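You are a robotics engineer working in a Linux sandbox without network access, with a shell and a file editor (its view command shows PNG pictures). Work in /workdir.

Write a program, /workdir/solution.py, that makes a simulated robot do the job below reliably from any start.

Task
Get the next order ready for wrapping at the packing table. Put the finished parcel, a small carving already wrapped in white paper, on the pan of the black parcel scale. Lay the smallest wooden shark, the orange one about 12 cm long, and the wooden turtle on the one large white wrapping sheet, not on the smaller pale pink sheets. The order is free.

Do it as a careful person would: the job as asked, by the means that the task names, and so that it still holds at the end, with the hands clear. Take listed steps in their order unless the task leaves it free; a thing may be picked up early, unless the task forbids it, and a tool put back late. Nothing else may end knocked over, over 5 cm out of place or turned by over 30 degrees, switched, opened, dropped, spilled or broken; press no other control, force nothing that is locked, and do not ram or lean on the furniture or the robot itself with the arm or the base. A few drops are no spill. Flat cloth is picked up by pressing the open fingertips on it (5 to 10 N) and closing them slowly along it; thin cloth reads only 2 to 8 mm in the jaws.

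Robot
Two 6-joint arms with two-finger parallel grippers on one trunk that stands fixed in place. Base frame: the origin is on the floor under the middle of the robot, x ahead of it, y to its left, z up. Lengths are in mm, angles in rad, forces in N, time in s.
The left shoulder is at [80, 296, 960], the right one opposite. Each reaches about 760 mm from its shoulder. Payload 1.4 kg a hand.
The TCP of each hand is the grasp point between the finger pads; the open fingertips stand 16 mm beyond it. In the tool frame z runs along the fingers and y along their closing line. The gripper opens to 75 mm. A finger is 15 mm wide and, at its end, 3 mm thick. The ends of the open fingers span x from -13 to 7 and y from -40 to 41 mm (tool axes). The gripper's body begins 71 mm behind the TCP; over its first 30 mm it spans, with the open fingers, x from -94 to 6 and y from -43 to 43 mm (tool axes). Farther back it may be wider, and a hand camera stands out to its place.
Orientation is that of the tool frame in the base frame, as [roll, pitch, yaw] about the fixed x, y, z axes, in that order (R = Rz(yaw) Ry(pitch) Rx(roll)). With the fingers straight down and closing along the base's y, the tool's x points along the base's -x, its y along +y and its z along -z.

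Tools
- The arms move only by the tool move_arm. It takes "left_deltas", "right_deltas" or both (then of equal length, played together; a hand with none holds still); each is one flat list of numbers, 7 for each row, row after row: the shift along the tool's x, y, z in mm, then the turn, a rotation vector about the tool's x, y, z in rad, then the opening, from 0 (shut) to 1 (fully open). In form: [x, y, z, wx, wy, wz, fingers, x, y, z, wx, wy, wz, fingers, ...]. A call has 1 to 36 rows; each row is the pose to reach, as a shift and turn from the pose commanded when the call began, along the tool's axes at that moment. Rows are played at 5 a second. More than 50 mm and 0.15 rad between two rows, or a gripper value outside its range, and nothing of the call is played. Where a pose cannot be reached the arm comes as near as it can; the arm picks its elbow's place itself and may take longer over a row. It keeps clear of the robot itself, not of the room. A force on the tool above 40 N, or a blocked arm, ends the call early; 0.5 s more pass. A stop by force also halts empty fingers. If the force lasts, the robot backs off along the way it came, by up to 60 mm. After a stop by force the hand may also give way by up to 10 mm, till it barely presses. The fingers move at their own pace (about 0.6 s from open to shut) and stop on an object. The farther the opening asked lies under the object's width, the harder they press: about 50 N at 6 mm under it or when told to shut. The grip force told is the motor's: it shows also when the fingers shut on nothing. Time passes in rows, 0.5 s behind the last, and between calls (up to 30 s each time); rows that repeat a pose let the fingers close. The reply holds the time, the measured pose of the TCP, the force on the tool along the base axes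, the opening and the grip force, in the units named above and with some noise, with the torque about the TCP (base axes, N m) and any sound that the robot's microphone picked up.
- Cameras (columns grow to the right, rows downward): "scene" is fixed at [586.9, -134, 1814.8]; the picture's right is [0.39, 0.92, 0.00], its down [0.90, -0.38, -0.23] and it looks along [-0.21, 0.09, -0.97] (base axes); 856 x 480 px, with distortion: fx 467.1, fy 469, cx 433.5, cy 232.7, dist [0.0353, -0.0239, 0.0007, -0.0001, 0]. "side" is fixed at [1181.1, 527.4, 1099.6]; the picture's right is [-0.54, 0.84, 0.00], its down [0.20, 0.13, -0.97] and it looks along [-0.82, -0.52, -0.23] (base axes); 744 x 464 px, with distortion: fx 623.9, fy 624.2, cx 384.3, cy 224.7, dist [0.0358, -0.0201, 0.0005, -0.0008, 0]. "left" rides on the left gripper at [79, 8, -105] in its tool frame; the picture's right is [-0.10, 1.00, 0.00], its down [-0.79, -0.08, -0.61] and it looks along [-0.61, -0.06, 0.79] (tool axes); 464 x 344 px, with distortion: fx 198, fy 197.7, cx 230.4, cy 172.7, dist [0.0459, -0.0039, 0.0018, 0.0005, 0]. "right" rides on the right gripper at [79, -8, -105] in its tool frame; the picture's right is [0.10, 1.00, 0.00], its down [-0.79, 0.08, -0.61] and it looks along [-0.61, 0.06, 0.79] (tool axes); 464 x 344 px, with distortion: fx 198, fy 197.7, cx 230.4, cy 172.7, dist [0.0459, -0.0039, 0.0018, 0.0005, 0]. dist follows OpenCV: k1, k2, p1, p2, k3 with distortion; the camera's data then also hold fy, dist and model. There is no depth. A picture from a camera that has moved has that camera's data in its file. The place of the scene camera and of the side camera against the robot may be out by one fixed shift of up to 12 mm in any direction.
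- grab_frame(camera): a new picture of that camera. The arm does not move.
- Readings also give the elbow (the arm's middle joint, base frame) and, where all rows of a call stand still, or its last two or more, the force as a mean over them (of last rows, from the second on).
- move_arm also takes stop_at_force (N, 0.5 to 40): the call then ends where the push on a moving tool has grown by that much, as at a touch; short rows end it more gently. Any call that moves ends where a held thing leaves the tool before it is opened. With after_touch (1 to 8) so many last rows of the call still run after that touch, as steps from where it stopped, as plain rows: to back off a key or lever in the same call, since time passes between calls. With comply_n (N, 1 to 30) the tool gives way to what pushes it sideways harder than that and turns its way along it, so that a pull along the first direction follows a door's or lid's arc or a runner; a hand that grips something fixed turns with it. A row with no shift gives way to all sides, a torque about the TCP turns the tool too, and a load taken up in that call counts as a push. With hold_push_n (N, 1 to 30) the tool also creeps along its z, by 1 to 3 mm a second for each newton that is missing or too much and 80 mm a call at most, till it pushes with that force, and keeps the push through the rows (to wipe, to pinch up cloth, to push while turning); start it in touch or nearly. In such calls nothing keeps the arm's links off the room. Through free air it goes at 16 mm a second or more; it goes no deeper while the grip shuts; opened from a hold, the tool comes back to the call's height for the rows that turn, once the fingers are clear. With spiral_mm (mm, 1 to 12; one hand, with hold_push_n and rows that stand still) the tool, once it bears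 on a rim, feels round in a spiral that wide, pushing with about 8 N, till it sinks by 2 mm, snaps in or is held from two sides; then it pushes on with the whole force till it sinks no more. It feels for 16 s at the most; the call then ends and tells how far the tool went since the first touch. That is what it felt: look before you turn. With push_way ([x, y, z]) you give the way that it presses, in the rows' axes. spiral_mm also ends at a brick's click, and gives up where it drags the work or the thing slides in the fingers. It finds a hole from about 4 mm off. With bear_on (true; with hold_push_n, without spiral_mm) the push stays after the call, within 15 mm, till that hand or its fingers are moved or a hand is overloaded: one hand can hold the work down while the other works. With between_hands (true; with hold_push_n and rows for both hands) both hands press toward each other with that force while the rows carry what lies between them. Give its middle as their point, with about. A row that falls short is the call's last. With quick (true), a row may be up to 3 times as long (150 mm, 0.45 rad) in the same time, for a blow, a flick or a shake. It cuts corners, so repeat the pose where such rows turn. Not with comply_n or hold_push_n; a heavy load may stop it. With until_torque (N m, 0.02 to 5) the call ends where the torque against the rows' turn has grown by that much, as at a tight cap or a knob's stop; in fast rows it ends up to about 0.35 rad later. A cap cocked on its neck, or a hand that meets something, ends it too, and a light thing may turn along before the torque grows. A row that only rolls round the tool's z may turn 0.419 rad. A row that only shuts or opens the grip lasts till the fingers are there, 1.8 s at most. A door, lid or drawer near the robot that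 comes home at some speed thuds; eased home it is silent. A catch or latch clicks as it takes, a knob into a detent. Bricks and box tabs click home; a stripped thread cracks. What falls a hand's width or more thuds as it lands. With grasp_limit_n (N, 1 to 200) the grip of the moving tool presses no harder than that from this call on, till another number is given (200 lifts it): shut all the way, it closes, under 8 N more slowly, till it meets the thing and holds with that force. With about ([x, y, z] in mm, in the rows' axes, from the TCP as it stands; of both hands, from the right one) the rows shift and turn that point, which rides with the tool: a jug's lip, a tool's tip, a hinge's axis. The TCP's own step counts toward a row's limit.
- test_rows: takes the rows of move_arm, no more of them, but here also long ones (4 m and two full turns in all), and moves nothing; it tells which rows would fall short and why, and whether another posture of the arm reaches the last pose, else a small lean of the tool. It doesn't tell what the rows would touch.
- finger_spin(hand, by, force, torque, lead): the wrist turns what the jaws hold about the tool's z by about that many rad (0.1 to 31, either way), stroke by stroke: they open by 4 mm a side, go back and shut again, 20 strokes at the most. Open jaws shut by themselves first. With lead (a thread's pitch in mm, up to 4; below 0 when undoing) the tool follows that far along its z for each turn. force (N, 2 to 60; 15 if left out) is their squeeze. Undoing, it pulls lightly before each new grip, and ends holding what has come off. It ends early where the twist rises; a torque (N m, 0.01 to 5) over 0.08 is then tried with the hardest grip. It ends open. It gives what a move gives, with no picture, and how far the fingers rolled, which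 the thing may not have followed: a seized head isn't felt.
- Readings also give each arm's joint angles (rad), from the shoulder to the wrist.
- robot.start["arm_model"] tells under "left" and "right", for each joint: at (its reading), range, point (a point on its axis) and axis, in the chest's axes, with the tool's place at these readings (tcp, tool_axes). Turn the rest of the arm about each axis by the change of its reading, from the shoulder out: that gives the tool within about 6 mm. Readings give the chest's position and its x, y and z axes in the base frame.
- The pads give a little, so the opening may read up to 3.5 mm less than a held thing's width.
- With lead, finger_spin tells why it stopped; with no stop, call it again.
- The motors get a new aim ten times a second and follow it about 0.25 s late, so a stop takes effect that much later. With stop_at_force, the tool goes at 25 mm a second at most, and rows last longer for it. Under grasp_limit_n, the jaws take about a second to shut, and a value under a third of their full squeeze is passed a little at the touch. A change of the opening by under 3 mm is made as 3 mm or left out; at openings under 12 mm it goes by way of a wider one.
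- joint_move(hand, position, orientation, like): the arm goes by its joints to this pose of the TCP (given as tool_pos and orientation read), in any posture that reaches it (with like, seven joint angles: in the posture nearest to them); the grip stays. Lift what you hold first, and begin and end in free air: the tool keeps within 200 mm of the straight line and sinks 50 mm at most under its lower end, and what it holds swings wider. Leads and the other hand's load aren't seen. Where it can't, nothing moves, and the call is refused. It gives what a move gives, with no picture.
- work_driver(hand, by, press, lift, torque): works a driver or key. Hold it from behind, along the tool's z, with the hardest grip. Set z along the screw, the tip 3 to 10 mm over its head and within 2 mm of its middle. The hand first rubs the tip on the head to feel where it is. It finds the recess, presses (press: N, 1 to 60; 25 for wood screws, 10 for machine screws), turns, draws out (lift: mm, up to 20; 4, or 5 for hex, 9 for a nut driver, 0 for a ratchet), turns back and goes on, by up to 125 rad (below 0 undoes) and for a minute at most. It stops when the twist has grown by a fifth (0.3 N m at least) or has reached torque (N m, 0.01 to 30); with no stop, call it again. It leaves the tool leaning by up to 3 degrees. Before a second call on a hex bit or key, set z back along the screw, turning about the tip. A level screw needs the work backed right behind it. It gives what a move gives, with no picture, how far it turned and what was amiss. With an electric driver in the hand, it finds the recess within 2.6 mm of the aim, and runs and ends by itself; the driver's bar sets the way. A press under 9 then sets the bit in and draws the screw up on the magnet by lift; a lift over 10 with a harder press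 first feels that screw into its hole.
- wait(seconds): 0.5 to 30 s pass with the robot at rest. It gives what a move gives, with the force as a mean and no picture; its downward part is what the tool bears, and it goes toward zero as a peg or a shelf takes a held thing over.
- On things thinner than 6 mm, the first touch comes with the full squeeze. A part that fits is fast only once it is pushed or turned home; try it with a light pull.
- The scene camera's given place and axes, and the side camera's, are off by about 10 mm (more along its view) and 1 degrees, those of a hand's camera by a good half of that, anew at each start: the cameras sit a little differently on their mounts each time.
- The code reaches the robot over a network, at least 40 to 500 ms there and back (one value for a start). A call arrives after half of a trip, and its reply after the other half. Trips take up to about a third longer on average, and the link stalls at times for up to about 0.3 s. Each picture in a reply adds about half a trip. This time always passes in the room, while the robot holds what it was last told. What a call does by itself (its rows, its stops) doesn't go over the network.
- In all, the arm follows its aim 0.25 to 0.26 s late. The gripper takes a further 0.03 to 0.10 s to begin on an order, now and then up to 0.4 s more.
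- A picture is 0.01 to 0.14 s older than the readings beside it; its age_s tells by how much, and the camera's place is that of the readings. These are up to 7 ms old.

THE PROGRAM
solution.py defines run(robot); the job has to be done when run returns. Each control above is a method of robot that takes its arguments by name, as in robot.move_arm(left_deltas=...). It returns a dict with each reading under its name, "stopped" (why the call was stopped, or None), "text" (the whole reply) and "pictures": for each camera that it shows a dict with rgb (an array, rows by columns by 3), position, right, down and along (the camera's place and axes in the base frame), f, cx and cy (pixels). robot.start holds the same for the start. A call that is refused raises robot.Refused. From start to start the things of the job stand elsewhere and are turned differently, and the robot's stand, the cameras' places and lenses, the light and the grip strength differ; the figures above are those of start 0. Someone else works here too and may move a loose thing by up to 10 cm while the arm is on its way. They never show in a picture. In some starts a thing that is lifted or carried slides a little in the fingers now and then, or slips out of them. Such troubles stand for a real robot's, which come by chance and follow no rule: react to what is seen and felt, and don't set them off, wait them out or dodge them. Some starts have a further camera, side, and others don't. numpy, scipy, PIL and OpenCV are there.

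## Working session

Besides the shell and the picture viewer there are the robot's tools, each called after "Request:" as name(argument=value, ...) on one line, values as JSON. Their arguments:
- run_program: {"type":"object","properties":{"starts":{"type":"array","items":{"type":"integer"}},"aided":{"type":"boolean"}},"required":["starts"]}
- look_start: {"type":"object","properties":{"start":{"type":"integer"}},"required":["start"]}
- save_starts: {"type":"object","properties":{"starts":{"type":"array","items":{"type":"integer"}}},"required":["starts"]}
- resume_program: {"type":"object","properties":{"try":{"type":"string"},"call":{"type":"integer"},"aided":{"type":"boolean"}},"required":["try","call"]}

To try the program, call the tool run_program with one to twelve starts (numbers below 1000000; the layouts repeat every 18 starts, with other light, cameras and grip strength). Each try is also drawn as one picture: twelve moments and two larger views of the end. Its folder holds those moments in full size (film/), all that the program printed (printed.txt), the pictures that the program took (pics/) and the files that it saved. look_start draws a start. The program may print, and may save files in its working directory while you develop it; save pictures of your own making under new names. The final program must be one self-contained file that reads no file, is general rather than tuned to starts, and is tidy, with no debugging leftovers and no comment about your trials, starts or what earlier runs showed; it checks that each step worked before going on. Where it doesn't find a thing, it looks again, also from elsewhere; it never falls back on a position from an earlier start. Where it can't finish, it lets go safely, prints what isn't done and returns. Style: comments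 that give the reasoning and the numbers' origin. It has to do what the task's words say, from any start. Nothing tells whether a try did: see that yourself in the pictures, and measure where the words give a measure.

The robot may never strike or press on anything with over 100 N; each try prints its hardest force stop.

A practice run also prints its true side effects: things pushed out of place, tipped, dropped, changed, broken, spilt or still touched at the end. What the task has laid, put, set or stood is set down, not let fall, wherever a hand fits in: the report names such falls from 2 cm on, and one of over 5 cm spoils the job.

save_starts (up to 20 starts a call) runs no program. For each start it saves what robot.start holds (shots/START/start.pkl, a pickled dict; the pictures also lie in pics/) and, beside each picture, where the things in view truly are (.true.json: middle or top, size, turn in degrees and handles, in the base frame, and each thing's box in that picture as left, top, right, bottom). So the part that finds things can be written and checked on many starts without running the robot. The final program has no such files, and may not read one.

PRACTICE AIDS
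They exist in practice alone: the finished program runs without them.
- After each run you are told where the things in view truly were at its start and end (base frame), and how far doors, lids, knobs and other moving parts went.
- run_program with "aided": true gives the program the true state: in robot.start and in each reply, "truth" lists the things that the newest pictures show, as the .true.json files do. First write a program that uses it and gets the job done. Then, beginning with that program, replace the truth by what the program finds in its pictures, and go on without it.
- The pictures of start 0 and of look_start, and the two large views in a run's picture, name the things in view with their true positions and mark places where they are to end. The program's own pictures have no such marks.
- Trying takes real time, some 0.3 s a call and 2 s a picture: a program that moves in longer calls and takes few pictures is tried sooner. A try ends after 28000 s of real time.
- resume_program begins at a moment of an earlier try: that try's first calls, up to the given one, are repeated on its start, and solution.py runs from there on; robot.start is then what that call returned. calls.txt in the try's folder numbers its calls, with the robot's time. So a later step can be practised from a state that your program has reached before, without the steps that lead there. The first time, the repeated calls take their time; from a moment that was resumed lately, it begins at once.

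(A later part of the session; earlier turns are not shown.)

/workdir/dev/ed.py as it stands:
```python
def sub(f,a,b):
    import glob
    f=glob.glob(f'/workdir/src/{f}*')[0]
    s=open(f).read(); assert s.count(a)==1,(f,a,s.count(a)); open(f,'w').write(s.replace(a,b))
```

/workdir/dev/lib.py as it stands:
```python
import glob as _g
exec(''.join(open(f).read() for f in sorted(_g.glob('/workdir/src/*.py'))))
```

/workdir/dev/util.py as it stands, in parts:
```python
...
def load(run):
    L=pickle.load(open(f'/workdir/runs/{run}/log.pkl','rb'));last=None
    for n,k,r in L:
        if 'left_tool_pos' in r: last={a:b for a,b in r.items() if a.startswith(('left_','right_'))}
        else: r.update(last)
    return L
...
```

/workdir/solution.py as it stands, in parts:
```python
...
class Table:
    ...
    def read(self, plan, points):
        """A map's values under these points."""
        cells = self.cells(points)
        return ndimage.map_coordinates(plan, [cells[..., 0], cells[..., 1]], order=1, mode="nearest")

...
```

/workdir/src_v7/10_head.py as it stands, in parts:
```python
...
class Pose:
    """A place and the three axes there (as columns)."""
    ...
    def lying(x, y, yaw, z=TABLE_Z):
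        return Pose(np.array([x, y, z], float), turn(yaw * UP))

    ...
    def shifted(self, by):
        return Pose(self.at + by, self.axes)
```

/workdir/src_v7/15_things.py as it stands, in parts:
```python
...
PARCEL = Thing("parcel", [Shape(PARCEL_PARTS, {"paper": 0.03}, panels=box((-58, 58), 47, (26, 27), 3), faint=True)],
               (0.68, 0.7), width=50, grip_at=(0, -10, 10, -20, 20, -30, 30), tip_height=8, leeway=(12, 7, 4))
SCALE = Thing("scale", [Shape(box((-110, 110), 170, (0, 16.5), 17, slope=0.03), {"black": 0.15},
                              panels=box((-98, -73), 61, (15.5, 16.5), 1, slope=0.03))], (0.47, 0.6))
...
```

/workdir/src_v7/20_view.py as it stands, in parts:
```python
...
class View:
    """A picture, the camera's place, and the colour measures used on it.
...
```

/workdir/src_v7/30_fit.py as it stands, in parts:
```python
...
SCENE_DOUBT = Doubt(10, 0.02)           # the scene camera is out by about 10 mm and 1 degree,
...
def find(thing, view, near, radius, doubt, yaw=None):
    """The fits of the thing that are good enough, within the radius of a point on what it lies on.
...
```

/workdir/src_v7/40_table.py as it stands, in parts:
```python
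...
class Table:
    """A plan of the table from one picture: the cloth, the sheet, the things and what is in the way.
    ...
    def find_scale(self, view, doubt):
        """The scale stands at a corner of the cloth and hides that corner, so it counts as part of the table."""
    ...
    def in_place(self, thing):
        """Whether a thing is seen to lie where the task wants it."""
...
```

```bash
cd /workdir; export OMP_NUM_THREADS=1 OPENBLAS_NUM_THREADS=1; cat > /tmp/t.py <<'E'
import sys;sys.path.insert(0,'/workdir/dev')
from util import *
from lib import *
from multiprocessing import Pool
def one(run):
    t=None;o=[run]
    for f in sorted(glob.glob(f'/workdir/runs/{run}/pics/*_scene.png'))[1:]:
        p=json.load(open(f[:-3]+'json')); p['rgb']=cv2.imread(f)[:,:,::-1].copy()
        t=Table(View(p),SCENE_DOUBT,t)
        o.append('   %s %s sheet %s'%(f[-13:-10],{k.name:q.at[:2].round().astype(int).tolist() for k,q in t.poses.items()},t.sheet is not None))
    return '\n'.join(o)
with Pool(2) as p:
    for o in p.map(one,['030_start416','029_start400','029_start401','029_start402','029_start404','030_start410','030_start411','030_start415','030_start417','030_start412']): print(o)
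E
python /tmp/t.py; ls runs/030_start416/pics/*.png | xargs -n1 basename | tr '\n' ' '
```

```text
030_start416
   006 {'scale': [378, -297], 'parcel': [606, -322], 'shark': [390, 364], 'turtle': [354, 504]} sheet True
   067 {'scale': [378, -297], 'parcel': [394, -290], 'shark': [390, 364], 'turtle': [354, 504]} sheet True
   137 {'scale': [378, -297], 'parcel': [394, -289], 'shark': [470, 27], 'turtle': [355, 504]} sheet True
   180 {'scale': [378, -297], 'parcel': [394, -290], 'shark': [470, 27], 'turtle': [355, 501]} sheet True
   250 {'scale': [378, -297], 'parcel': [398, -289], 'shark': [470, 27], 'turtle': [355, 501]} sheet True
   314 {'scale': [378, -297], 'parcel': [398, -289], 'shark': [470, 27], 'turtle': [449, 154]} sheet True
   376 {'scale': [378, -297], 'parcel': [403, -287], 'shark': [470, 27], 'turtle': [449, 154]} sheet True
029_start400
   005 {'scale': [382, -292], 'parcel': [575, -287], 'shark': [387, 369], 'turtle': [395, 549]} sheet True
   026 {'scale': [382, -292], 'parcel': [572, -378], 'shark': [387, 369], 'turtle': [395, 549]} sheet True
   079 {'scale': [382, -292], 'parcel': [571, -377], 'shark': [458, 8], 'turtle': [395, 549]} sheet True
   129 {'scale': [382, -292], 'parcel': [571, -376], 'shark': [458, 8], 'turtle': [460, 148]} sheet True
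   176 {'scale': [382, -292], 'parcel': [389, -277], 'shark': [458, 8], 'turtle': [460, 148]} sheet True
029_start401
   006 {'scale': [409, -255], 'parcel': [637, -205], 'shark': [390, 372], 'turtle': [395, 521]} sheet True
   072 {'scale': [409, -255], 'parcel': [429, -249], 'shark': [390, 372], 'turtle': [395, 520]} sheet True
   125 {'scale': [409, -255], 'parcel': [429, -249], 'shark': [499, -5], 'turtle': [395, 520]} sheet True
   141 {'scale': [409, -255], 'parcel': [429, -249], 'shark': [499, -5], 'turtle': [421, 469]} sheet True
   195 {'scale': [409, -255], 'parcel': [429, -249], 'shark': [499, -5], 'turtle': [491, 146]} sheet True
029_start402
   005 {'scale': [351, -291], 'parcel': [558, -289], 'shark': [388, 336], 'turtle': [355, 457]} sheet True
   065 {'scale': [351, -291], 'parcel': [366, -287], 'shark': [388, 336], 'turtle': [355, 457]} sheet True
   137 {'scale': [351, -291], 'parcel': [366, -287], 'shark': [429, -61], 'turtle': [355, 457]} sheet True
   152 {'scale': [351, -291], 'parcel': [366, -287], 'shark': [429, -61], 'turtle': [420, 406]} sheet True
   199 {'scale': [351, -291], 'parcel': [366, -287], 'shark': [429, -61], 'turtle': [423, 84]} sheet True
029_start404
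   006 {'scale': [425, -294], 'parcel': [693, -287], 'shark': [445, 338], 'turtle': [449, 507]} sheet True
   028 {'scale': [425, -294], 'parcel': [766, -355], 'shark': [445, 338], 'turtle': [449, 507]} sheet True
   081 {'scale': [425, -295], 'parcel': [766, -354], 'shark': [516, 2], 'turtle': [449, 507]} sheet True
   130 {'scale': [425, -295], 'parcel': [766, -355], 'shark': [516, 2], 'turtle': [503, 133]} sheet True
   187 {'scale': [425, -295], 'parcel': [435, -289], 'shark': [516, 2], 'turtle': [503, 133]} sheet True
030_start410
   005 {'scale': [363, -300], 'parcel': [604, -213], 'shark': [354, 356], 'turtle': [395, 504]} sheet True
   063 {'scale': [363, -301], 'parcel': [374, -286], 'shark': [354, 356], 'turtle': [395, 504]} sheet True
   113 {'scale': [362, -301], 'parcel': [374, -286], 'shark': [445, -7], 'turtle': [395, 504]} sheet True
   129 {'scale': [362, -301], 'parcel': [374, -286], 'shark': [445, -7], 'turtle': [471, 463]} sheet True
   173 {'scale': [362, -301], 'parcel': [374, -286], 'shark': [445, -7], 'turtle': [433, 152]} sheet True
030_start411
   005 {'scale': [388, -294], 'parcel': [569, -288], 'shark': [368, 370], 'turtle': [389, 493]} sheet True
   066 {'scale': [388, -294], 'parcel': [400, -284], 'shark': [367, 370], 'turtle': [389, 493]} sheet True
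   115 {'scale': [388, -294], 'parcel': [400, -285], 'shark': [468, 3], 'turtle': [389, 493]} sheet True
   129 {'scale': [388, -294], 'parcel': [400, -285], 'shark': [468, 3], 'turtle': [402, 416]} sheet True
   176 {'scale': [388, -294], 'parcel': [400, -284], 'shark': [468, 3], 'turtle': [470, 144]} sheet True
030_start415
   006 {'scale': [404, -268], 'parcel': [661, -223], 'shark': [423, 352], 'turtle': [425, 452]} sheet True
   027 {'scale': [404, -268], 'parcel': [667, -300], 'shark': [423, 352], 'turtle': [425, 452]} sheet True
   095 {'scale': [404, -268], 'parcel': [667, -301], 'shark': [498, 70], 'turtle': [425, 452]} sheet True
   143 {'scale': [404, -268], 'parcel': [667, -301], 'shark': [498, 70], 'turtle': [559, 212]} sheet True
   191 {'scale': [404, -268], 'parcel': [418, -253], 'shark': [498, 70], 'turtle': [559, 212]} sheet True
030_start417
   006 {'scale': [434, -334], 'parcel': [637, -268], 'shark': [464, 292], 'turtle': [560, 489]} sheet True
   028 {'scale': [434, -333], 'parcel': [650, -347], 'shark': [464, 292], 'turtle': [560, 489]} sheet True
   083 {'scale': [434, -333], 'parcel': [650, -347], 'shark': [522, -53], 'turtle': [560, 489]} sheet True
   137 {'scale': [434, -333], 'parcel': [650, -347], 'shark': [522, -53], 'turtle': [517, 92]} sheet True
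   185 {'scale': [434, -333], 'parcel': [448, -325], 'shark': [522, -53], 'turtle': [517, 92]} sheet True
030_start412
   006 {'scale': [380, -303], 'parcel': [565, -238], 'shark': [376, 294], 'turtle': [388, 460]} sheet True
   040 {'scale': [380, -303], 'parcel': [555, -238], 'shark': [376, 294], 'turtle': [388, 460]} sheet True
   092 {'scale': [380, -303], 'parcel': [554, -238], 'shark': [468, 11], 'turtle': [388, 460]} sheet True
   140 {'scale': [380, -303], 'parcel': [554, -238], 'shark': [468, 11], 'turtle': [482, 153]} sheet True
   165 {'scale': [380, -303], 'parcel': [547, -240], 'shark': [468, 11], 'turtle': [482, 153]} sheet True
   212 {'scale': [380, -303], 'parcel': [395, -294], 'shark': [468, 11], 'turtle': [482, 153]} sheet True
000_left.png 000_right.png 000_scene.png 000_side.png 006_scene.png 010_right.png 014_right.png 018_right.png 020_right.png 022_right.png 026_right.png 067_scene.png 071_left.png 075_left.png 079_left.png 087_right.png 094_left.png 096_left.png 098_left.png 102_left.png 137_scene.png 140_left.png 144_left.png 147_left.png 154_right.png 160_left.png 162_left.png 165_left.png 169_left.png 180_scene.png 183_left.png 187_left.png 190_left.png 196_right.png 202_right.png 205_right.png 207_right.png 210_right.png 213_right.png 221_right.png 250_scene.png 253_left.png 256_left.png 260_left.png 265_right.png 271_left.png 273_left.png 275_left.png 278_left.png 314_scene.png 317_left.png 320_left.png 323_left.png 330_right.png 335_right.png 339_right.png 341_right.png 343_right.png 346_right.png 376_scene.png 
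```

View /workdir/runs/030_start416/film.png

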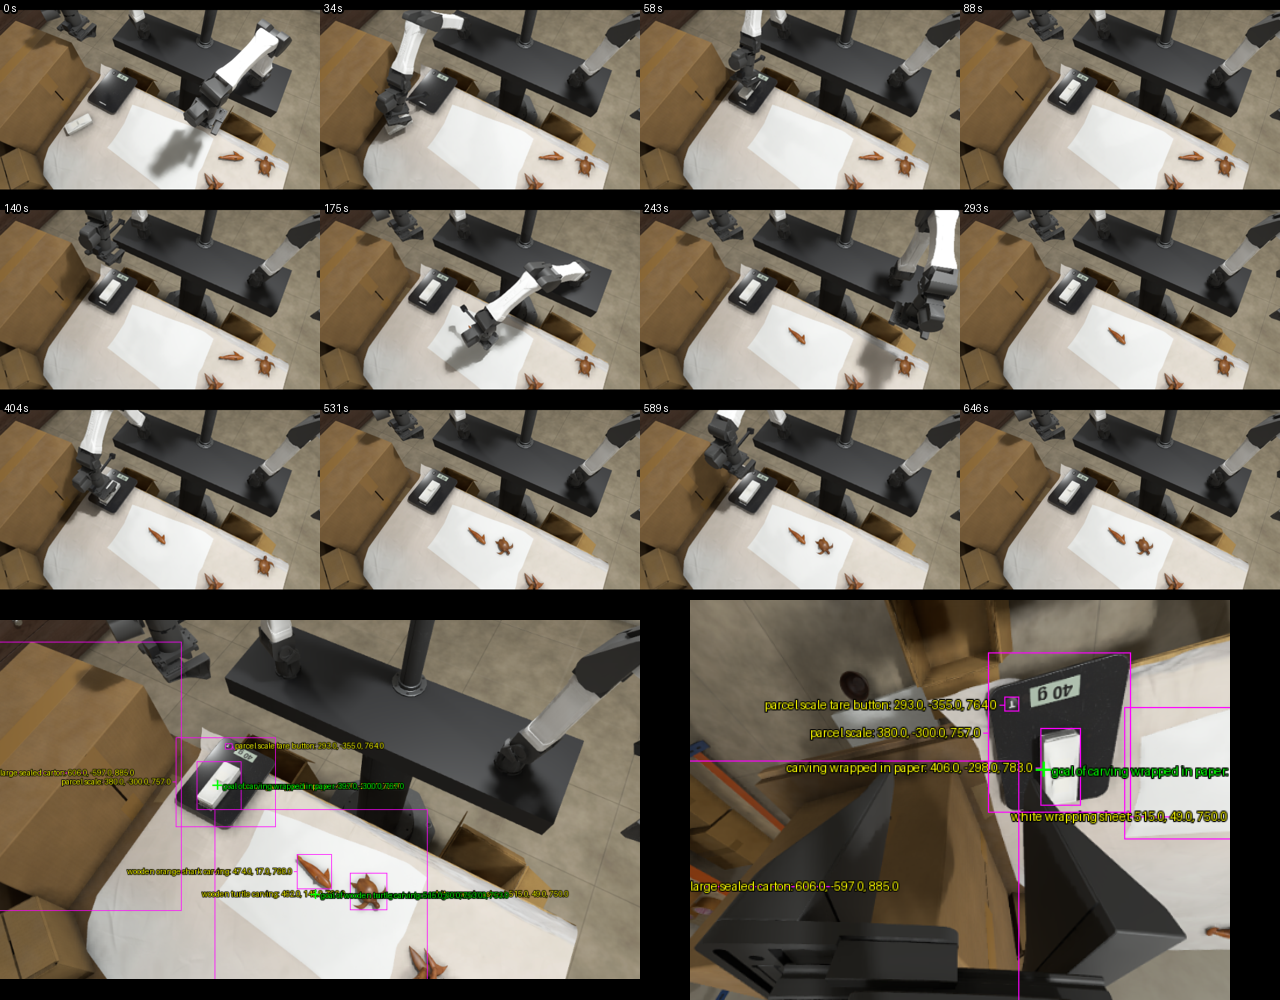

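```bash
cd /workdir; export OMP_NUM_THREADS=1 OPENBLAS_NUM_THREADS=1; cat > /tmp/t.py <<'E'
import sys;sys.path.insert(0,'/workdir/dev')
from util import *
import lib
from lib import *
def pic(n):
    f=f'/workdir/runs/030_start416/pics/{n}_scene.png';p=json.load(open(f[:-3]+'json')); p['rgb']=cv2.imread(f)[:,:,::-1].copy();return p
t0=Table(View(pic('006')),SCENE_DOUBT);s=t0.poses[SCALE]
print('scale fits with the parcel on it:',[round(f.share,2) for f in find(SCALE,View(pic('067')),s.at,110,SCENE_DOUBT,s.yaw)])
for dz in (0,-3):
    t0.poses[SCALE]=s.shifted([0,0,dz]);t=Table(View(pic('067')),SCENE_DOUBT,t0)
    print('carried-over height off by',dz,{k.name:q.at.round().tolist() for k,q in t.poses.items()},t.in_place(PARCEL))
E
python /tmp/t.py; cat > /tmp/e.py <<'E'
import sys;sys.path.insert(0,'/workdir/dev')
from ed import sub
sub('40','''        # A parcel can hide too much of the scale's outline; then the last look at the scale holds.
        self.poses = {SCALE: earlier.poses[SCALE]} if earlier and SCALE in earlier.poses else {}
        self.find_scale(view, doubt)
''','''        self.poses = {}
        self.find_scale(view, doubt, earlier.poses.get(SCALE) if earlier else None)
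''')
sub('40','''    def find_scale(self, view, doubt):''','''    def find_scale(self, view, doubt, known):''')
sub('40','''        known = self.poses.get(SCALE)
''','')
sub('40','''        if fits:
            scale = max(fits).pose
            self.poses[SCALE] = Pose.lying(*scale.at[:2], scale.yaw)
        if SCALE in self.poses:
''','''        # A parcel can hide too much of the outline; then the last look at the scale holds.
        scale = max(fits).pose if fits else known
        if scale:
            self.poses[SCALE] = Pose.lying(*scale.at[:2], scale.yaw)
''')
E
python /tmp/e.py; echo after; python /tmp/t.py; sed -n '/def find_scale/,/def find_order/p' src/40_table.py
```

```text
scale fits with the parcel on it: []
carried-over height off by 0 {'scale': [378.0, -297.0, 750.0], 'parcel': [394.0, -290.0, 767.0], 'shark': [390.0, 364.0, 750.0], 'turtle': [354.0, 504.0, 750.0]} True
carried-over height off by -3 {'scale': [378.0, -297.0, 747.0], 'shark': [390.0, 364.0, 750.0], 'turtle': [354.0, 504.0, 750.0]} False
after
scale fits with the parcel on it: []
carried-over height off by 0 {'scale': [378.0, -297.0, 750.0], 'parcel': [394.0, -290.0, 767.0], 'shark': [390.0, 364.0, 750.0], 'turtle': [354.0, 504.0, 750.0]} True
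carried-over height off by -3 {'scale': [378.0, -297.0, 750.0], 'parcel': [394.0, -290.0, 767.0], 'shark': [390.0, 364.0, 750.0], 'turtle': [354.0, 504.0, 750.0]} True
    def find_scale(self, view, doubt, known):
        """The scale stands at a corner of the cloth and hides that corner, so it counts as part of the table."""
        fits = find(SCALE, view, known.at, 110, doubt, known.yaw) if known else find(SCALE, view, *self.area, doubt)
        # Glare or a dark background can hide half of its outline, so how black it is inside counts as much.
        fits = [Fit(fit.share + np.mean(view.on_face(view.light, fit.pose, SCALE_TOP) < -0.7), fit.pose)
                for fit in fits if self.inside(fit.pose.at) > -65]
        # A parcel can hide too much of the outline; then the last look at the scale holds.
        scale = max(fits).pose if fits else known
        if scale:
            self.poses[SCALE] = Pose.lying(*scale.at[:2], scale.yaw)
            corners = self.cells(self.poses[SCALE].place(SCALE.footprint))
            self.top = depth_in(hull_of(np.r_[np.argwhere(self.top > 0), corners]))

    def find_order(self, view, doubt):
```

```bash
cd /workdir; cat build.sh; ./build.sh; cp solution.py dev/final_v4.py; wc solution.py; awk 'length>120' solution.py | head; diff dev/final_v3.py solution.py; python -c "import ast;ast.parse(open('solution.py').read())"; grep -n -i -E "open\(|pickle|imwrite|truth|start [0-9]|trial|debug" solution.py | head -20
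```

```text
#!/bin/bash
cd /workdir
if [ "$1" = dev ]; then cat src/*.py dev/devwrap.py > solution.py
elif [ "$1" = stress ]; then (cat src/*.py; echo "STRESS=$2"; cat dev/stress.py dev/devwrap.py) > solution.py
else cat src/*.py > solution.py; fi
python -c "import ast;ast.parse(open('/workdir/solution.py').read())" && wc -l solution.py
1278 solution.py
 1278  8750 67031 solution.py
562,564c562,563
<         # A parcel can hide too much of the scale's outline; then the last look at the scale holds.
<         self.poses = {SCALE: earlier.poses[SCALE]} if earlier and SCALE in earlier.poses else {}
<         self.find_scale(view, doubt)
---
>         self.poses = {}
>         self.find_scale(view, doubt, earlier.poses.get(SCALE) if earlier else None)
592c591
<     def find_scale(self, view, doubt):
---
>     def find_scale(self, view, doubt, known):
594d592
<         known = self.poses.get(SCALE)
599,600c597,599
<         if fits:
<             scale = max(fits).pose
---
>         # A parcel can hide too much of the outline; then the last look at the scale holds.
>         scale = max(fits).pose if fits else known
>         if scale:
602d600
<         if SCALE in self.poses:
```

Request:
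run_program(starts=[500,501,502,503,504,505,506,507,508])

```text
start 500: the program ran to its end; ended at 186 s after 136 calls; force stops 0; side effects: none; picture: runs/031_start500/film.png
truly, at the start (base frame, mm): carving wrapped in paper middle [627.0, -222.0, 766.0], turned 163.0 degrees; parcel scale pan top [397.0, -300.0, 767.0], turned -90.0 degrees; wooden orange shark carving middle [369.0, 357.0, 768.0], turned 18.0 degrees; white wrapping sheet middle [515.0, 49.0, 750.0], its own corners [[364.0, 248.0, 750.0], [398.0, -174.0, 750.0], [635.0, -157.0, 750.0], [667.0, 270.0, 751.0]], 100% lying open; wooden turtle carving middle [415.0, 502.0, 762.0], turned 71.0 degrees; parcel scale tare button middle [293.0, -355.0, 764.0], slid to -0.0 (shut 0.0, open 2.0); parcel scale middle [380.0, -300.0, 757.0], turned -90.0 degrees; wooden pale shark carving middle [602.0, 352.0, 781.0], turned 18.0 degrees; wooden humpback whale carving middle [616.0, 329.0, 769.0], turned 19.0 degrees; wooden dark shark carving middle [625.0, 387.0, 764.0], turned 7.0 degrees; large sealed carton middle [606.0, -597.0, 885.0], turned -86.0 degrees
truly, at the end (base frame, mm): carving wrapped in paper middle [396.0, -303.0, 782.0], turned 89.0 degrees; parcel scale pan top [397.0, -300.0, 767.0], turned -90.0 degrees; wooden orange shark carving middle [459.0, -6.0, 768.0], turned 79.0 degrees; white wrapping sheet middle [515.0, 49.0, 750.0], its own corners [[364.0, 248.0, 750.0], [398.0, -174.0, 750.0], [635.0, -157.0, 750.0], [667.0, 270.0, 751.0]], 100% lying open; wooden turtle carving middle [470.0, 138.0, 762.0], turned 33.0 degrees; parcel scale tare button middle [293.0, -355.0, 764.0], slid to -0.0 (shut 0.0, open 2.0); parcel scale middle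 [380.0, -300.0, 757.0], turned -90.0 degrees; large sealed carton middle [606.0, -597.0, 885.0], turned -86.0 degrees
truly, parts that move: parcel scale tare button slides from 0 (shut) to 2 (open) mm: -0 at the start, -0 to -0 on the way, -0 at the end; tall table carton front long flap turns from 0 (shut) to 110 (open) degrees: -0 at the start, -0 to -0 on the way, -0 at the end; tall table carton second short flap turns from 0 (shut) to 110 (open) degrees: -0 at the start, -0 to -0 on the way, -0 at the end; tall table carton first short flap turns from 0 (shut) to 110 (open) degrees: -0 at the start, -0 to -0 on the way, -0 at the end; flat table carton front long flap turns from 0 (shut) to 110 (open) degrees: -0 at the start, -0 to -0 on the way, -0 at the end; flat table carton second short flap turns from 0 (shut) to 110 (open) degrees: -0 at the start, -0 to -0 on the way, -0 at the end; tall table carton back long flap turns from 0 (shut) to 110 (open) degrees: -0 at the start, -0 to -0 on the way, -0 at the end
Done: the parcel is on the scale, the shark and the turtle are on the white sheet.

start 501: the program ran to its end; ended at 233 s after 145 calls; force stops 0; side effects: none; picture: runs/031_start501/film.png
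truly, at the start (base frame, mm): carving wrapped in paper middle [568.0, -299.0, 766.0], turned -92.0 degrees; parcel scale pan top [397.0, -300.0, 767.0], turned -90.0 degrees; wooden orange shark carving middle [362.0, 366.0, 768.0], turned 175.0 degrees; white wrapping sheet middle [515.0, 49.0, 750.0], its own corners [[364.0, 248.0, 750.0], [398.0, -174.0, 750.0], [635.0, -157.0, 750.0], [667.0, 270.0, 751.0]], 100% lying open; wooden turtle carving middle [384.0, 499.0, 762.0], turned 62.0 degrees; parcel scale tare button middle [293.0, -355.0, 764.0], slid to -0.0 (shut 0.0, open 2.0); parcel scale middle [380.0, -300.0, 757.0], turned -90.0 degrees; wooden pale shark carving middle [602.0, 352.0, 781.0], turned 18.0 degrees; wooden humpback whale carving middle [616.0, 329.0, 769.0], turned 19.0 degrees; large sealed carton middle [606.0, -597.0, 885.0], turned -86.0 degrees; wooden dark shark carving middle [625.0, 387.0, 764.0], turned 7.0 degrees
truly, at the end (base frame, mm): carving wrapped in paper middle [399.0, -298.0, 783.0], turned -91.0 degrees; parcel scale pan top [397.0, -300.0, 767.0], turned -90.0 degrees; wooden orange shark carving middle [473.0, -10.0, 768.0], turned -108.0 degrees; white wrapping sheet middle [515.0, 49.0, 750.0], its own corners [[364.0, 247.0, 750.0], [398.0, -175.0, 750.0], [635.0, -157.0, 750.0], [667.0, 270.0, 751.0]], 100% lying open; wooden turtle carving middle [463.0, 147.0, 762.0], turned 71.0 degrees; parcel scale tare button middle [293.0, -355.0, 764.0], slid to -0.0 (shut 0.0, open 2.0); parcel scale middle [380.0, -300.0, 757.0], turned -90.0 degrees; large sealed carton middle [606.0, -597.0, 885.0], turned -86.0 degrees
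truly, parts that move: parcel scale tare button slides from 0 (shut) to 2 (open) mm: -0 at the start, -0 to -0 on the way, -0 at the end; tall table carton front long flap turns from 0 (shut) to 110 (open) degrees: -0 at the start, -0 to -0 on the way, -0 at the end; tall table carton second short flap turns from 0 (shut) to 110 (open) degrees: -0 at the start, -0 to -0 on the way, -0 at the end; tall table carton first short flap turns from 0 (shut) to 110 (open) degrees: -0 at the start, -0 to -0 on the way, -0 at the end; tall table carton back long flap turns from 0 (shut) to 110 (open) degrees: -0 at the start, -0 to -0 on the way, -0 at the end; flat table carton second short flap turns from 0 (shut) to 110 (open) degrees: -0 at the start, -0 to -0 on the way, -0 at the end; flat table carton front long flap turns from 0 (shut) to 110 (open) degrees: -0 at the start, -0 to -0 on the way, -0 at the end
Done: the parcel is on the scale, the shark and the turtle are on the white sheet.

start 502: the program ran to its end; ended at 212 s after 134 calls; force stops 0; side effects: none; picture: runs/031_start502/film.png
truly, at the start (base frame, mm): carving wrapped in paper middle [569.0, -237.0, 766.0], turned 136.0 degrees; parcel scale pan top [397.0, -300.0, 767.0], turned -90.0 degrees; wooden orange shark carving middle [368.0, 306.0, 768.0], turned -1.0 degrees; white wrapping sheet middle [515.0, 49.0, 750.0], its own corners [[364.0, 248.0, 750.0], [398.0, -174.0, 750.0], [635.0, -157.0, 750.0], [667.0, 270.0, 751.0]], 100% lying open; wooden turtle carving middle [382.0, 467.0, 762.0], turned -32.0 degrees; parcel scale tare button middle [293.0, -355.0, 764.0], slid to -0.0 (shut 0.0, open 2.0); parcel scale middle [380.0, -300.0, 757.0], turned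 -90.0 degrees; large sealed carton middle [606.0, -598.0, 885.0], turned -86.0 degrees
truly, at the end (base frame, mm): carving wrapped in paper middle [403.0, -298.0, 783.0], turned 179.0 degrees; parcel scale pan top [397.0, -300.0, 767.0], turned -90.0 degrees; wooden orange shark carving middle [464.0, 3.0, 768.0], turned 78.0 degrees; white wrapping sheet middle [515.0, 49.0, 750.0], its own corners [[364.0, 248.0, 750.0], [398.0, -174.0, 750.0], [635.0, -157.0, 750.0], [667.0, 270.0, 751.0]], 100% lying open; wooden turtle carving middle [456.0, 144.0, 762.0], turned -57.0 degrees; parcel scale tare button middle [293.0, -355.0, 764.0], slid to -0.0 (shut 0.0, open 2.0); parcel scale middle [380.0, -300.0, 757.0], turned -90.0 degrees; large sealed carton middle [606.0, -598.0, 885.0], turned -86.0 degrees
truly, parts that move: parcel scale tare button slides from 0 (shut) to 2 (open) mm: -0 at the start, -0 to -0 on the way, -0 at the end; tall table carton front long flap turns from 0 (shut) to 110 (open) degrees: -0 at the start, -0 to -0 on the way, -0 at the end; tall table carton second short flap turns from 0 (shut) to 110 (open) degrees: -0 at the start, -0 to -0 on the way, -0 at the end; tall table carton first short flap turns from 0 (shut) to 110 (open) degrees: -0 at the start, -0 to -0 on the way, -0 at the end; flat table carton front long flap turns from 0 (shut) to 110 (open) degrees: -0 at the start, -0 to -0 on the way, -0 at the end; tall table carton back long flap turns from 0 (shut) to 110 (open) degrees: -0 at the start, -0 to -0 on the way, -0 at the end; flat table carton second short flap turns from 0 (shut) to 110 (open) degrees: -0 at the start, -0 to -0 on the way, -0 at the end
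Done: the parcel is on the scale, the shark and the turtle are on the white sheet.

start 503: the program ran to its end; ended at 296 s after 179 calls; force stops 0; side effects: none; picture: runs/031_start503/film.png
truly, at the start (base frame, mm): carving wrapped in paper middle [665.0, -262.0, 766.0], turned -175.0 degrees; parcel scale pan top [447.0, -300.0, 767.0], turned -90.0 degrees; wooden orange shark carving middle [400.0, 387.0, 768.0], turned 77.0 degrees; white wrapping sheet middle [565.0, 49.0, 750.0], its own corners [[414.0, 248.0, 750.0], [448.0, -174.0, 750.0], [685.0, -157.0, 750.0], [717.0, 270.0, 751.0]], 100% lying open; wooden turtle carving middle [438.0, 530.0, 762.0], turned -38.0 degrees; parcel scale tare button middle [343.0, -355.0, 764.0], slid to -0.0 (shut 0.0, open 2.0); parcel scale middle [430.0, -300.0, 757.0], turned -90.0 degrees; wooden pale shark carving middle [652.0, 352.0, 781.0], turned 18.0 degrees; large sealed carton middle [656.0, -597.0, 885.0], turned -86.0 degrees; wooden humpback whale carving middle [666.0, 329.0, 769.0], turned 19.0 degrees; wooden dark shark carving middle [675.0, 387.0, 764.0], turned 7.0 degrees
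truly, at the end (base frame, mm): carving wrapped in paper middle [447.0, -296.0, 782.0], turned -179.0 degrees; parcel scale pan top [447.0, -300.0, 767.0], turned -90.0 degrees; wooden orange shark carving middle [497.0, 54.0, 768.0], turned 78.0 degrees; white wrapping sheet middle [566.0, 47.0, 750.0], its own corners [[421.0, 251.0, 750.0], [441.0, -172.0, 750.0], [679.0, -163.0, 750.0], [725.0, 263.0, 751.0]], 100% lying open; wooden turtle carving middle [562.0, 173.0, 762.0], turned -14.0 degrees; parcel scale tare button middle [343.0, -355.0, 764.0], slid to -0.0 (shut 0.0, open 2.0); parcel scale middle [430.0, -300.0, 757.0], turned -90.0 degrees
truly, parts that move: parcel scale tare button slides from 0 (shut) to 2 (open) mm: -0 at the start, -0 to -0 on the way, -0 at the end; tall table carton front long flap turns from 0 (shut) to 110 (open) degrees: -0 at the start, -0 to -0 on the way, -0 at the end; tall table carton second short flap turns from 0 (shut) to 110 (open) degrees: -0 at the start, -0 to -0 on the way, -0 at the end; tall table carton first short flap turns from 0 (shut) to 110 (open) degrees: -0 at the start, -0 to -0 on the way, -0 at the end; tall table carton back long flap turns from 0 (shut) to 110 (open) degrees: -0 at the start, -0 to -0 on the way, -0 at the end; flat table carton front long flap turns from 0 (shut) to 110 (open) degrees: -0 at the start, -0 to -0 on the way, -0 at the end; flat table carton second short flap turns from 0 (shut) to 110 (open) degrees: -0 at the start, -0 to -0 on the way, -0 at the end
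parcel: it is no longer where it was
parcel: it slipped out of the fingers
Done: the parcel is on the scale, the shark and the turtle are on the white sheet.

start 504: the program ran to its end; ended at 251 s after 158 calls; force stops 0; side effects: none; picture: runs/031_start504/film.png
truly, at the start (base frame, mm): carving wrapped in paper middle [634.0, -265.0, 766.0], turned 22.0 degrees; parcel scale pan top [447.0, -300.0, 767.0], turned -90.0 degrees; wooden orange shark carving middle [451.0, 328.0, 768.0], turned 2.0 degrees; white wrapping sheet middle [565.0, 49.0, 750.0], its own corners [[414.0, 248.0, 750.0], [448.0, -174.0, 750.0], [685.0, -157.0, 750.0], [717.0, 270.0, 751.0]], 100% lying open; wooden turtle carving middle [448.0, 418.0, 762.0], turned 173.0 degrees; parcel scale tare button middle [343.0, -355.0, 764.0], slid to -0.0 (shut 0.0, open 2.0); parcel scale middle [430.0, -300.0, 757.0], turned -90.0 degrees; wooden pale shark carving middle [652.0, 352.0, 781.0], turned 18.0 degrees; wooden humpback whale carving middle [666.0, 329.0, 769.0], turned 19.0 degrees; large sealed carton middle [656.0, -597.0, 885.0], turned -86.0 degrees; wooden dark shark carving middle [675.0, 387.0, 764.0], turned 7.0 degrees
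truly, at the end (base frame, mm): carving wrapped in paper middle [441.0, -294.0, 782.0], turned -6.0 degrees; parcel scale pan top [447.0, -300.0, 767.0], turned -90.0 degrees; wooden orange shark carving middle [518.0, 81.0, 768.0], turned -136.0 degrees; white wrapping sheet middle [567.0, 48.0, 750.0], its own corners [[415.0, 246.0, 750.0], [450.0, -176.0, 750.0], [687.0, -159.0, 750.0], [718.0, 269.0, 751.0]], 100% lying open; wooden turtle carving middle [528.0, -30.0, 762.0], turned 148.0 degrees; parcel scale tare button middle [343.0, -355.0, 764.0], slid to -0.0 (shut 0.0, open 2.0); parcel scale middle [430.0, -300.0, 757.0], turned -90.0 degrees
truly, parts that move: parcel scale tare button slides from 0 (shut) to 2 (open) mm: -0 at the start, -0 to -0 on the way, -0 at the end; tall table carton front long flap turns from 0 (shut) to 110 (open) degrees: -0 at the start, -0 to -0 on the way, -0 at the end; tall table carton first short flap turns from 0 (shut) to 110 (open) degrees: -0 at the start, -0 to -0 on the way, -0 at the end; tall table carton back long flap turns from 0 (shut) to 110 (open) degrees: -0 at the start, -0 to -0 on the way, -0 at the end; tall table carton second short flap turns from 0 (shut) to 110 (open) degrees: -0 at the start, -0 to -0 on the way, -0 at the end; flat table carton front long flap turns from 0 (shut) to 110 (open) degrees: -0 at the start, -0 to -0 on the way, -0 at the end; flat table carton second short flap turns from 0 (shut) to 110 (open) degrees: -0 at the start, -0 to -0 on the way, -0 at the end
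parcel: it is no longer where it was
Done: the parcel is on the scale, the shark and the turtle are on the white sheet.

start 505: the program ran to its end; ended at 248 s after 147 calls; force stops 0; side effects: none; picture: runs/031_start505/film.png
truly, at the start (base frame, mm): carving wrapped in paper middle [642.0, -261.0, 766.0], turned -169.0 degrees; parcel scale pan top [397.0, -300.0, 767.0], turned -90.0 degrees; wooden orange shark carving middle [401.0, 328.0, 768.0], turned 2.0 degrees; white wrapping sheet middle [515.0, 49.0, 750.0], its own corners [[364.0, 248.0, 750.0], [398.0, -174.0, 750.0], [635.0, -157.0, 750.0], [667.0, 270.0, 751.0]], 100% lying open; wooden turtle carving middle [409.0, 421.0, 762.0], turned -18.0 degrees; parcel scale tare button middle [293.0, -355.0, 764.0], slid to -0.0 (shut 0.0, open 2.0); parcel scale middle [380.0, -300.0, 757.0], turned -90.0 degrees; wooden pale shark carving middle [602.0, 352.0, 781.0], turned 18.0 degrees; wooden humpback whale carving middle [616.0, 329.0, 769.0], turned 19.0 degrees; wooden dark shark carving middle [625.0, 387.0, 764.0], turned 7.0 degrees; large sealed carton middle [606.0, -597.0, 885.0], turned -86.0 degrees
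truly, at the end (base frame, mm): carving wrapped in paper middle [396.0, -296.0, 782.0], turned -180.0 degrees; parcel scale pan top [397.0, -300.0, 767.0], turned -90.0 degrees; wooden orange shark carving middle [467.0, 0.0, 768.0], turned 82.0 degrees; white wrapping sheet middle [515.0, 49.0, 750.0], its own corners [[364.0, 248.0, 750.0], [398.0, -174.0, 750.0], [635.0, -157.0, 750.0], [667.0, 270.0, 751.0]], 100% lying open; wooden turtle carving middle [461.0, 158.0, 762.0], turned 4.0 degrees; parcel scale tare button middle [293.0, -355.0, 764.0], slid to -0.0 (shut 0.0, open 2.0); parcel scale middle [380.0, -300.0, 757.0], turned -90.0 degrees; large sealed carton middle [606.0, -597.0, 885.0], turned -86.0 degrees
truly, parts that move: parcel scale tare button slides from 0 (shut) to 2 (open) mm: -0 at the start, -0 to -0 on the way, -0 at the end; tall table carton front long flap turns from 0 (shut) to 110 (open) degrees: -0 at the start, -0 to -0 on the way, -0 at the end; tall table carton first short flap turns from 0 (shut) to 110 (open) degrees: -0 at the start, -0 to -0 on the way, -0 at the end; tall table carton back long flap turns from 0 (shut) to 110 (open) degrees: -0 at the start, -0 to -0 on the way, -0 at the end; flat table carton front long flap turns from 0 (shut) to 110 (open) degrees: -0 at the start, -0 to -0 on the way, -0 at the end; flat table carton second short flap turns from 0 (shut) to 110 (open) degrees: -0 at the start, -0 to -0 on the way, -0 at the end; tall table carton second short flap turns from 0 (shut) to 110 (open) degrees: -0 at the start, -0 to -0 on the way, -0 at the end; flat table carton back long flap turns from 0 (shut) to 110 (open) degrees: -0 at the start, -0 to -0 on the way, -0 at the end
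parcel: it is no longer where it was
Done: the parcel is on the scale, the shark and the turtle are on the white sheet.

start 506: the program ran to its end; ended at 237 s after 145 calls; force stops 0; side effects: none; picture: runs/031_start506/film.png
truly, at the start (base frame, mm): carving wrapped in paper middle [610.0, -335.0, 766.0], turned 151.0 degrees; parcel scale pan top [397.0, -300.0, 767.0], turned -90.0 degrees; wooden orange shark carving middle [402.0, 343.0, 768.0], turned 119.0 degrees; white wrapping sheet middle [515.0, 49.0, 750.0], its own corners [[364.0, 248.0, 750.0], [398.0, -174.0, 750.0], [635.0, -157.0, 750.0], [667.0, 270.0, 751.0]], 100% lying open; wooden turtle carving middle [370.0, 485.0, 762.0], turned -169.0 degrees; parcel scale tare button middle [293.0, -355.0, 764.0], slid to -0.0 (shut 0.0, open 2.0); parcel scale middle [380.0, -300.0, 757.0], turned -90.0 degrees; large sealed carton middle [606.0, -597.0, 885.0], turned -86.0 degrees; wooden pale shark carving middle [602.0, 352.0, 781.0], turned 18.0 degrees; wooden humpback whale carving middle [616.0, 329.0, 769.0], turned 19.0 degrees; wooden dark shark carving middle [625.0, 387.0, 764.0], turned 7.0 degrees
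truly, at the end (base frame, mm): carving wrapped in paper middle [393.0, -296.0, 782.0], turned 180.0 degrees; parcel scale pan top [397.0, -300.0, 767.0], turned -90.0 degrees; wooden orange shark carving middle [473.0, -1.0, 768.0], turned 77.0 degrees; white wrapping sheet middle [515.0, 49.0, 750.0], its own corners [[364.0, 248.0, 750.0], [398.0, -174.0, 750.0], [635.0, -157.0, 750.0], [667.0, 270.0, 751.0]], 100% lying open; wooden turtle carving middle [456.0, 136.0, 762.0], turned 103.0 degrees; parcel scale tare button middle [293.0, -355.0, 764.0], slid to -0.0 (shut 0.0, open 2.0); parcel scale middle [380.0, -300.0, 757.0], turned -90.0 degrees; large sealed carton middle [606.0, -597.0, 885.0], turned -86.0 degrees
truly, parts that move: parcel scale tare button slides from 0 (shut) to 2 (open) mm: -0 at the start, -0 to -0 on the way, -0 at the end; tall table carton front long flap turns from 0 (shut) to 110 (open) degrees: -0 at the start, -0 to -0 on the way, -0 at the end; tall table carton first short flap turns from 0 (shut) to 110 (open) degrees: -0 at the start, -0 to -0 on the way, -0 at the end; tall table carton back long flap turns from 0 (shut) to 110 (open) degrees: -0 at the start, -0 to -0 on the way, -0 at the end; tall table carton second short flap turns from 0 (shut) to 110 (open) degrees: -0 at the start, -0 to -0 on the way, -0 at the end; flat table carton front long flap turns from 0 (shut) to 110 (open) degrees: -0 at the start, -0 to -0 on the way, -0 at the end; flat table carton back long flap turns from 0 (shut) to 110 (open) degrees: -0 at the start, -0 to -0 on the way, -0 at the end
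parcel: it is no longer where it was
Done: the parcel is on the scale, the shark and the turtle are on the white sheet.

start 507: the program ran to its end; ended at 204 s after 140 calls; force stops 0; side effects: none; picture: runs/031_start507/film.png
truly, at the start (base frame, mm): carving wrapped in paper middle [635.0, -240.0, 766.0], turned 179.0 degrees; parcel scale pan top [447.0, -300.0, 767.0], turned -90.0 degrees; wooden orange shark carving middle [468.0, 316.0, 768.0], turned 167.0 degrees; white wrapping sheet middle [565.0, 49.0, 750.0], its own corners [[414.0, 248.0, 750.0], [448.0, -174.0, 750.0], [685.0, -157.0, 750.0], [717.0, 270.0, 751.0]], 100% lying open; wooden turtle carving middle [563.0, 519.0, 762.0], turned -128.0 degrees; parcel scale tare button middle [343.0, -355.0, 764.0], slid to -0.0 (shut 0.0, open 2.0); parcel scale middle [430.0, -300.0, 757.0], turned -90.0 degrees; wooden pale shark carving middle [652.0, 352.0, 781.0], turned 18.0 degrees; wooden humpback whale carving middle [666.0, 329.0, 769.0], turned 19.0 degrees; large sealed carton middle [656.0, -597.0, 885.0], turned -86.0 degrees; wooden dark shark carving middle [675.0, 387.0, 764.0], turned 7.0 degrees
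truly, at the end (base frame, mm): carving wrapped in paper middle [451.0, -295.0, 783.0], turned 90.0 degrees; parcel scale pan top [447.0, -300.0, 767.0], turned -90.0 degrees; wooden orange shark carving middle [510.0, -22.0, 768.0], turned 132.0 degrees; white wrapping sheet middle [565.0, 49.0, 750.0], its own corners [[414.0, 248.0, 750.0], [448.0, -174.0, 750.0], [685.0, -157.0, 750.0], [717.0, 270.0, 751.0]], 100% lying open; wooden turtle carving middle [520.0, 122.0, 762.0], turned 87.0 degrees; parcel scale tare button middle [343.0, -355.0, 764.0], slid to -0.0 (shut 0.0, open 2.0); parcel scale middle [430.0, -300.0, 757.0], turned -90.0 degrees
truly, parts that move: parcel scale tare button slides from 0 (shut) to 2 (open) mm: -0 at the start, -0 to -0 on the way, -0 at the end; tall table carton front long flap turns from 0 (shut) to 110 (open) degrees: -0 at the start, -0 to -0 on the way, -0 at the end; tall table carton back long flap turns from 0 (shut) to 110 (open) degrees: -0 at the start, -0 to -0 on the way, -0 at the end; flat table carton front long flap turns from 0 (shut) to 110 (open) degrees: -0 at the start, -0 to -0 on the way, -0 at the end; flat table carton second short flap turns from 0 (shut) to 110 (open) degrees: -0 at the start, -0 to -0 on the way, -0 at the end; flat table carton back long flap turns from 0 (shut) to 110 (open) degrees: -0 at the start, -0 to -0 on the way, -0 at the end
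Done: the parcel is on the scale, the shark and the turtle are on the white sheet.

start 508: the program ran to its end; ended at 177 s after 133 calls; force stops 0; side effects: none; picture: runs/031_start508/film.png
truly, at the start (base frame, mm): carving wrapped in paper middle [572.0, -299.0, 766.0], turned 174.0 degrees; parcel scale pan top [397.0, -300.0, 767.0], turned -90.0 degrees; wooden orange shark carving middle [389.0, 354.0, 768.0], turned -102.0 degrees; white wrapping sheet middle [515.0, 49.0, 750.0], its own corners [[364.0, 248.0, 750.0], [398.0, -174.0, 750.0], [635.0, -157.0, 750.0], [667.0, 270.0, 751.0]], 100% lying open; wooden turtle carving middle [392.0, 530.0, 762.0], turned 41.0 degrees; parcel scale tare button middle [293.0, -355.0, 764.0], slid to -0.0 (shut 0.0, open 2.0); parcel scale middle [380.0, -300.0, 757.0], turned -90.0 degrees; large sealed carton middle [606.0, -597.0, 885.0], turned -86.0 degrees; wooden pale shark carving middle [602.0, 352.0, 781.0], turned 18.0 degrees; wooden humpback whale carving middle [616.0, 329.0, 769.0], turned 19.0 degrees; wooden dark shark carving middle [625.0, 387.0, 764.0], turned 7.0 degrees
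truly, at the end (base frame, mm): carving wrapped in paper middle [398.0, -297.0, 782.0], turned 179.0 degrees; parcel scale pan top [397.0, -300.0, 767.0], turned -90.0 degrees; wooden orange shark carving middle [468.0, -3.0, 768.0], turned -102.0 degrees; white wrapping sheet middle [515.0, 49.0, 750.0], its own corners [[364.0, 248.0, 750.0], [398.0, -174.0, 750.0], [635.0, -157.0, 750.0], [667.0, 270.0, 751.0]], 100% lying open; wooden turtle carving middle [473.0, 150.0, 762.0], turned 0.0 degrees; parcel scale tare button middle [293.0, -355.0, 764.0], slid to -0.0 (shut 0.0, open 2.0); parcel scale middle [380.0, -300.0, 757.0], turned -90.0 degrees; large sealed carton middle [606.0, -597.0, 885.0], turned -86.0 degrees
truly, parts that move: parcel scale tare button slides from 0 (shut) to 2 (open) mm: -0 at the start, -0 to -0 on the way, -0 at the end; tall table carton front long flap turns from 0 (shut) to 110 (open) degrees: -0 at the start, -0 to -0 on the way, -0 at the end; tall table carton second short flap turns from 0 (shut) to 110 (open) degrees: -0 at the start, -0 to -0 on the way, -0 at the end; tall table carton first short flap turns from 0 (shut) to 110 (open) degrees: -0 at the start, -0 to -0 on the way, -0 at the end; tall table carton back long flap turns from 0 (shut) to 110 (open) degrees: -0 at the start, -0 to -0 on the way, -0 at the end; flat table carton second short flap turns from 0 (shut) to 110 (open) degrees: -0 at the start, -0 to -0 on the way, -0 at the end; flat table carton front long flap turns from 0 (shut) to 110 (open) degrees: -0 at the start, -0 to -0 on the way, -0 at the end
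Done: the parcel is on the scale, the shark and the turtle are on the white sheet.
```

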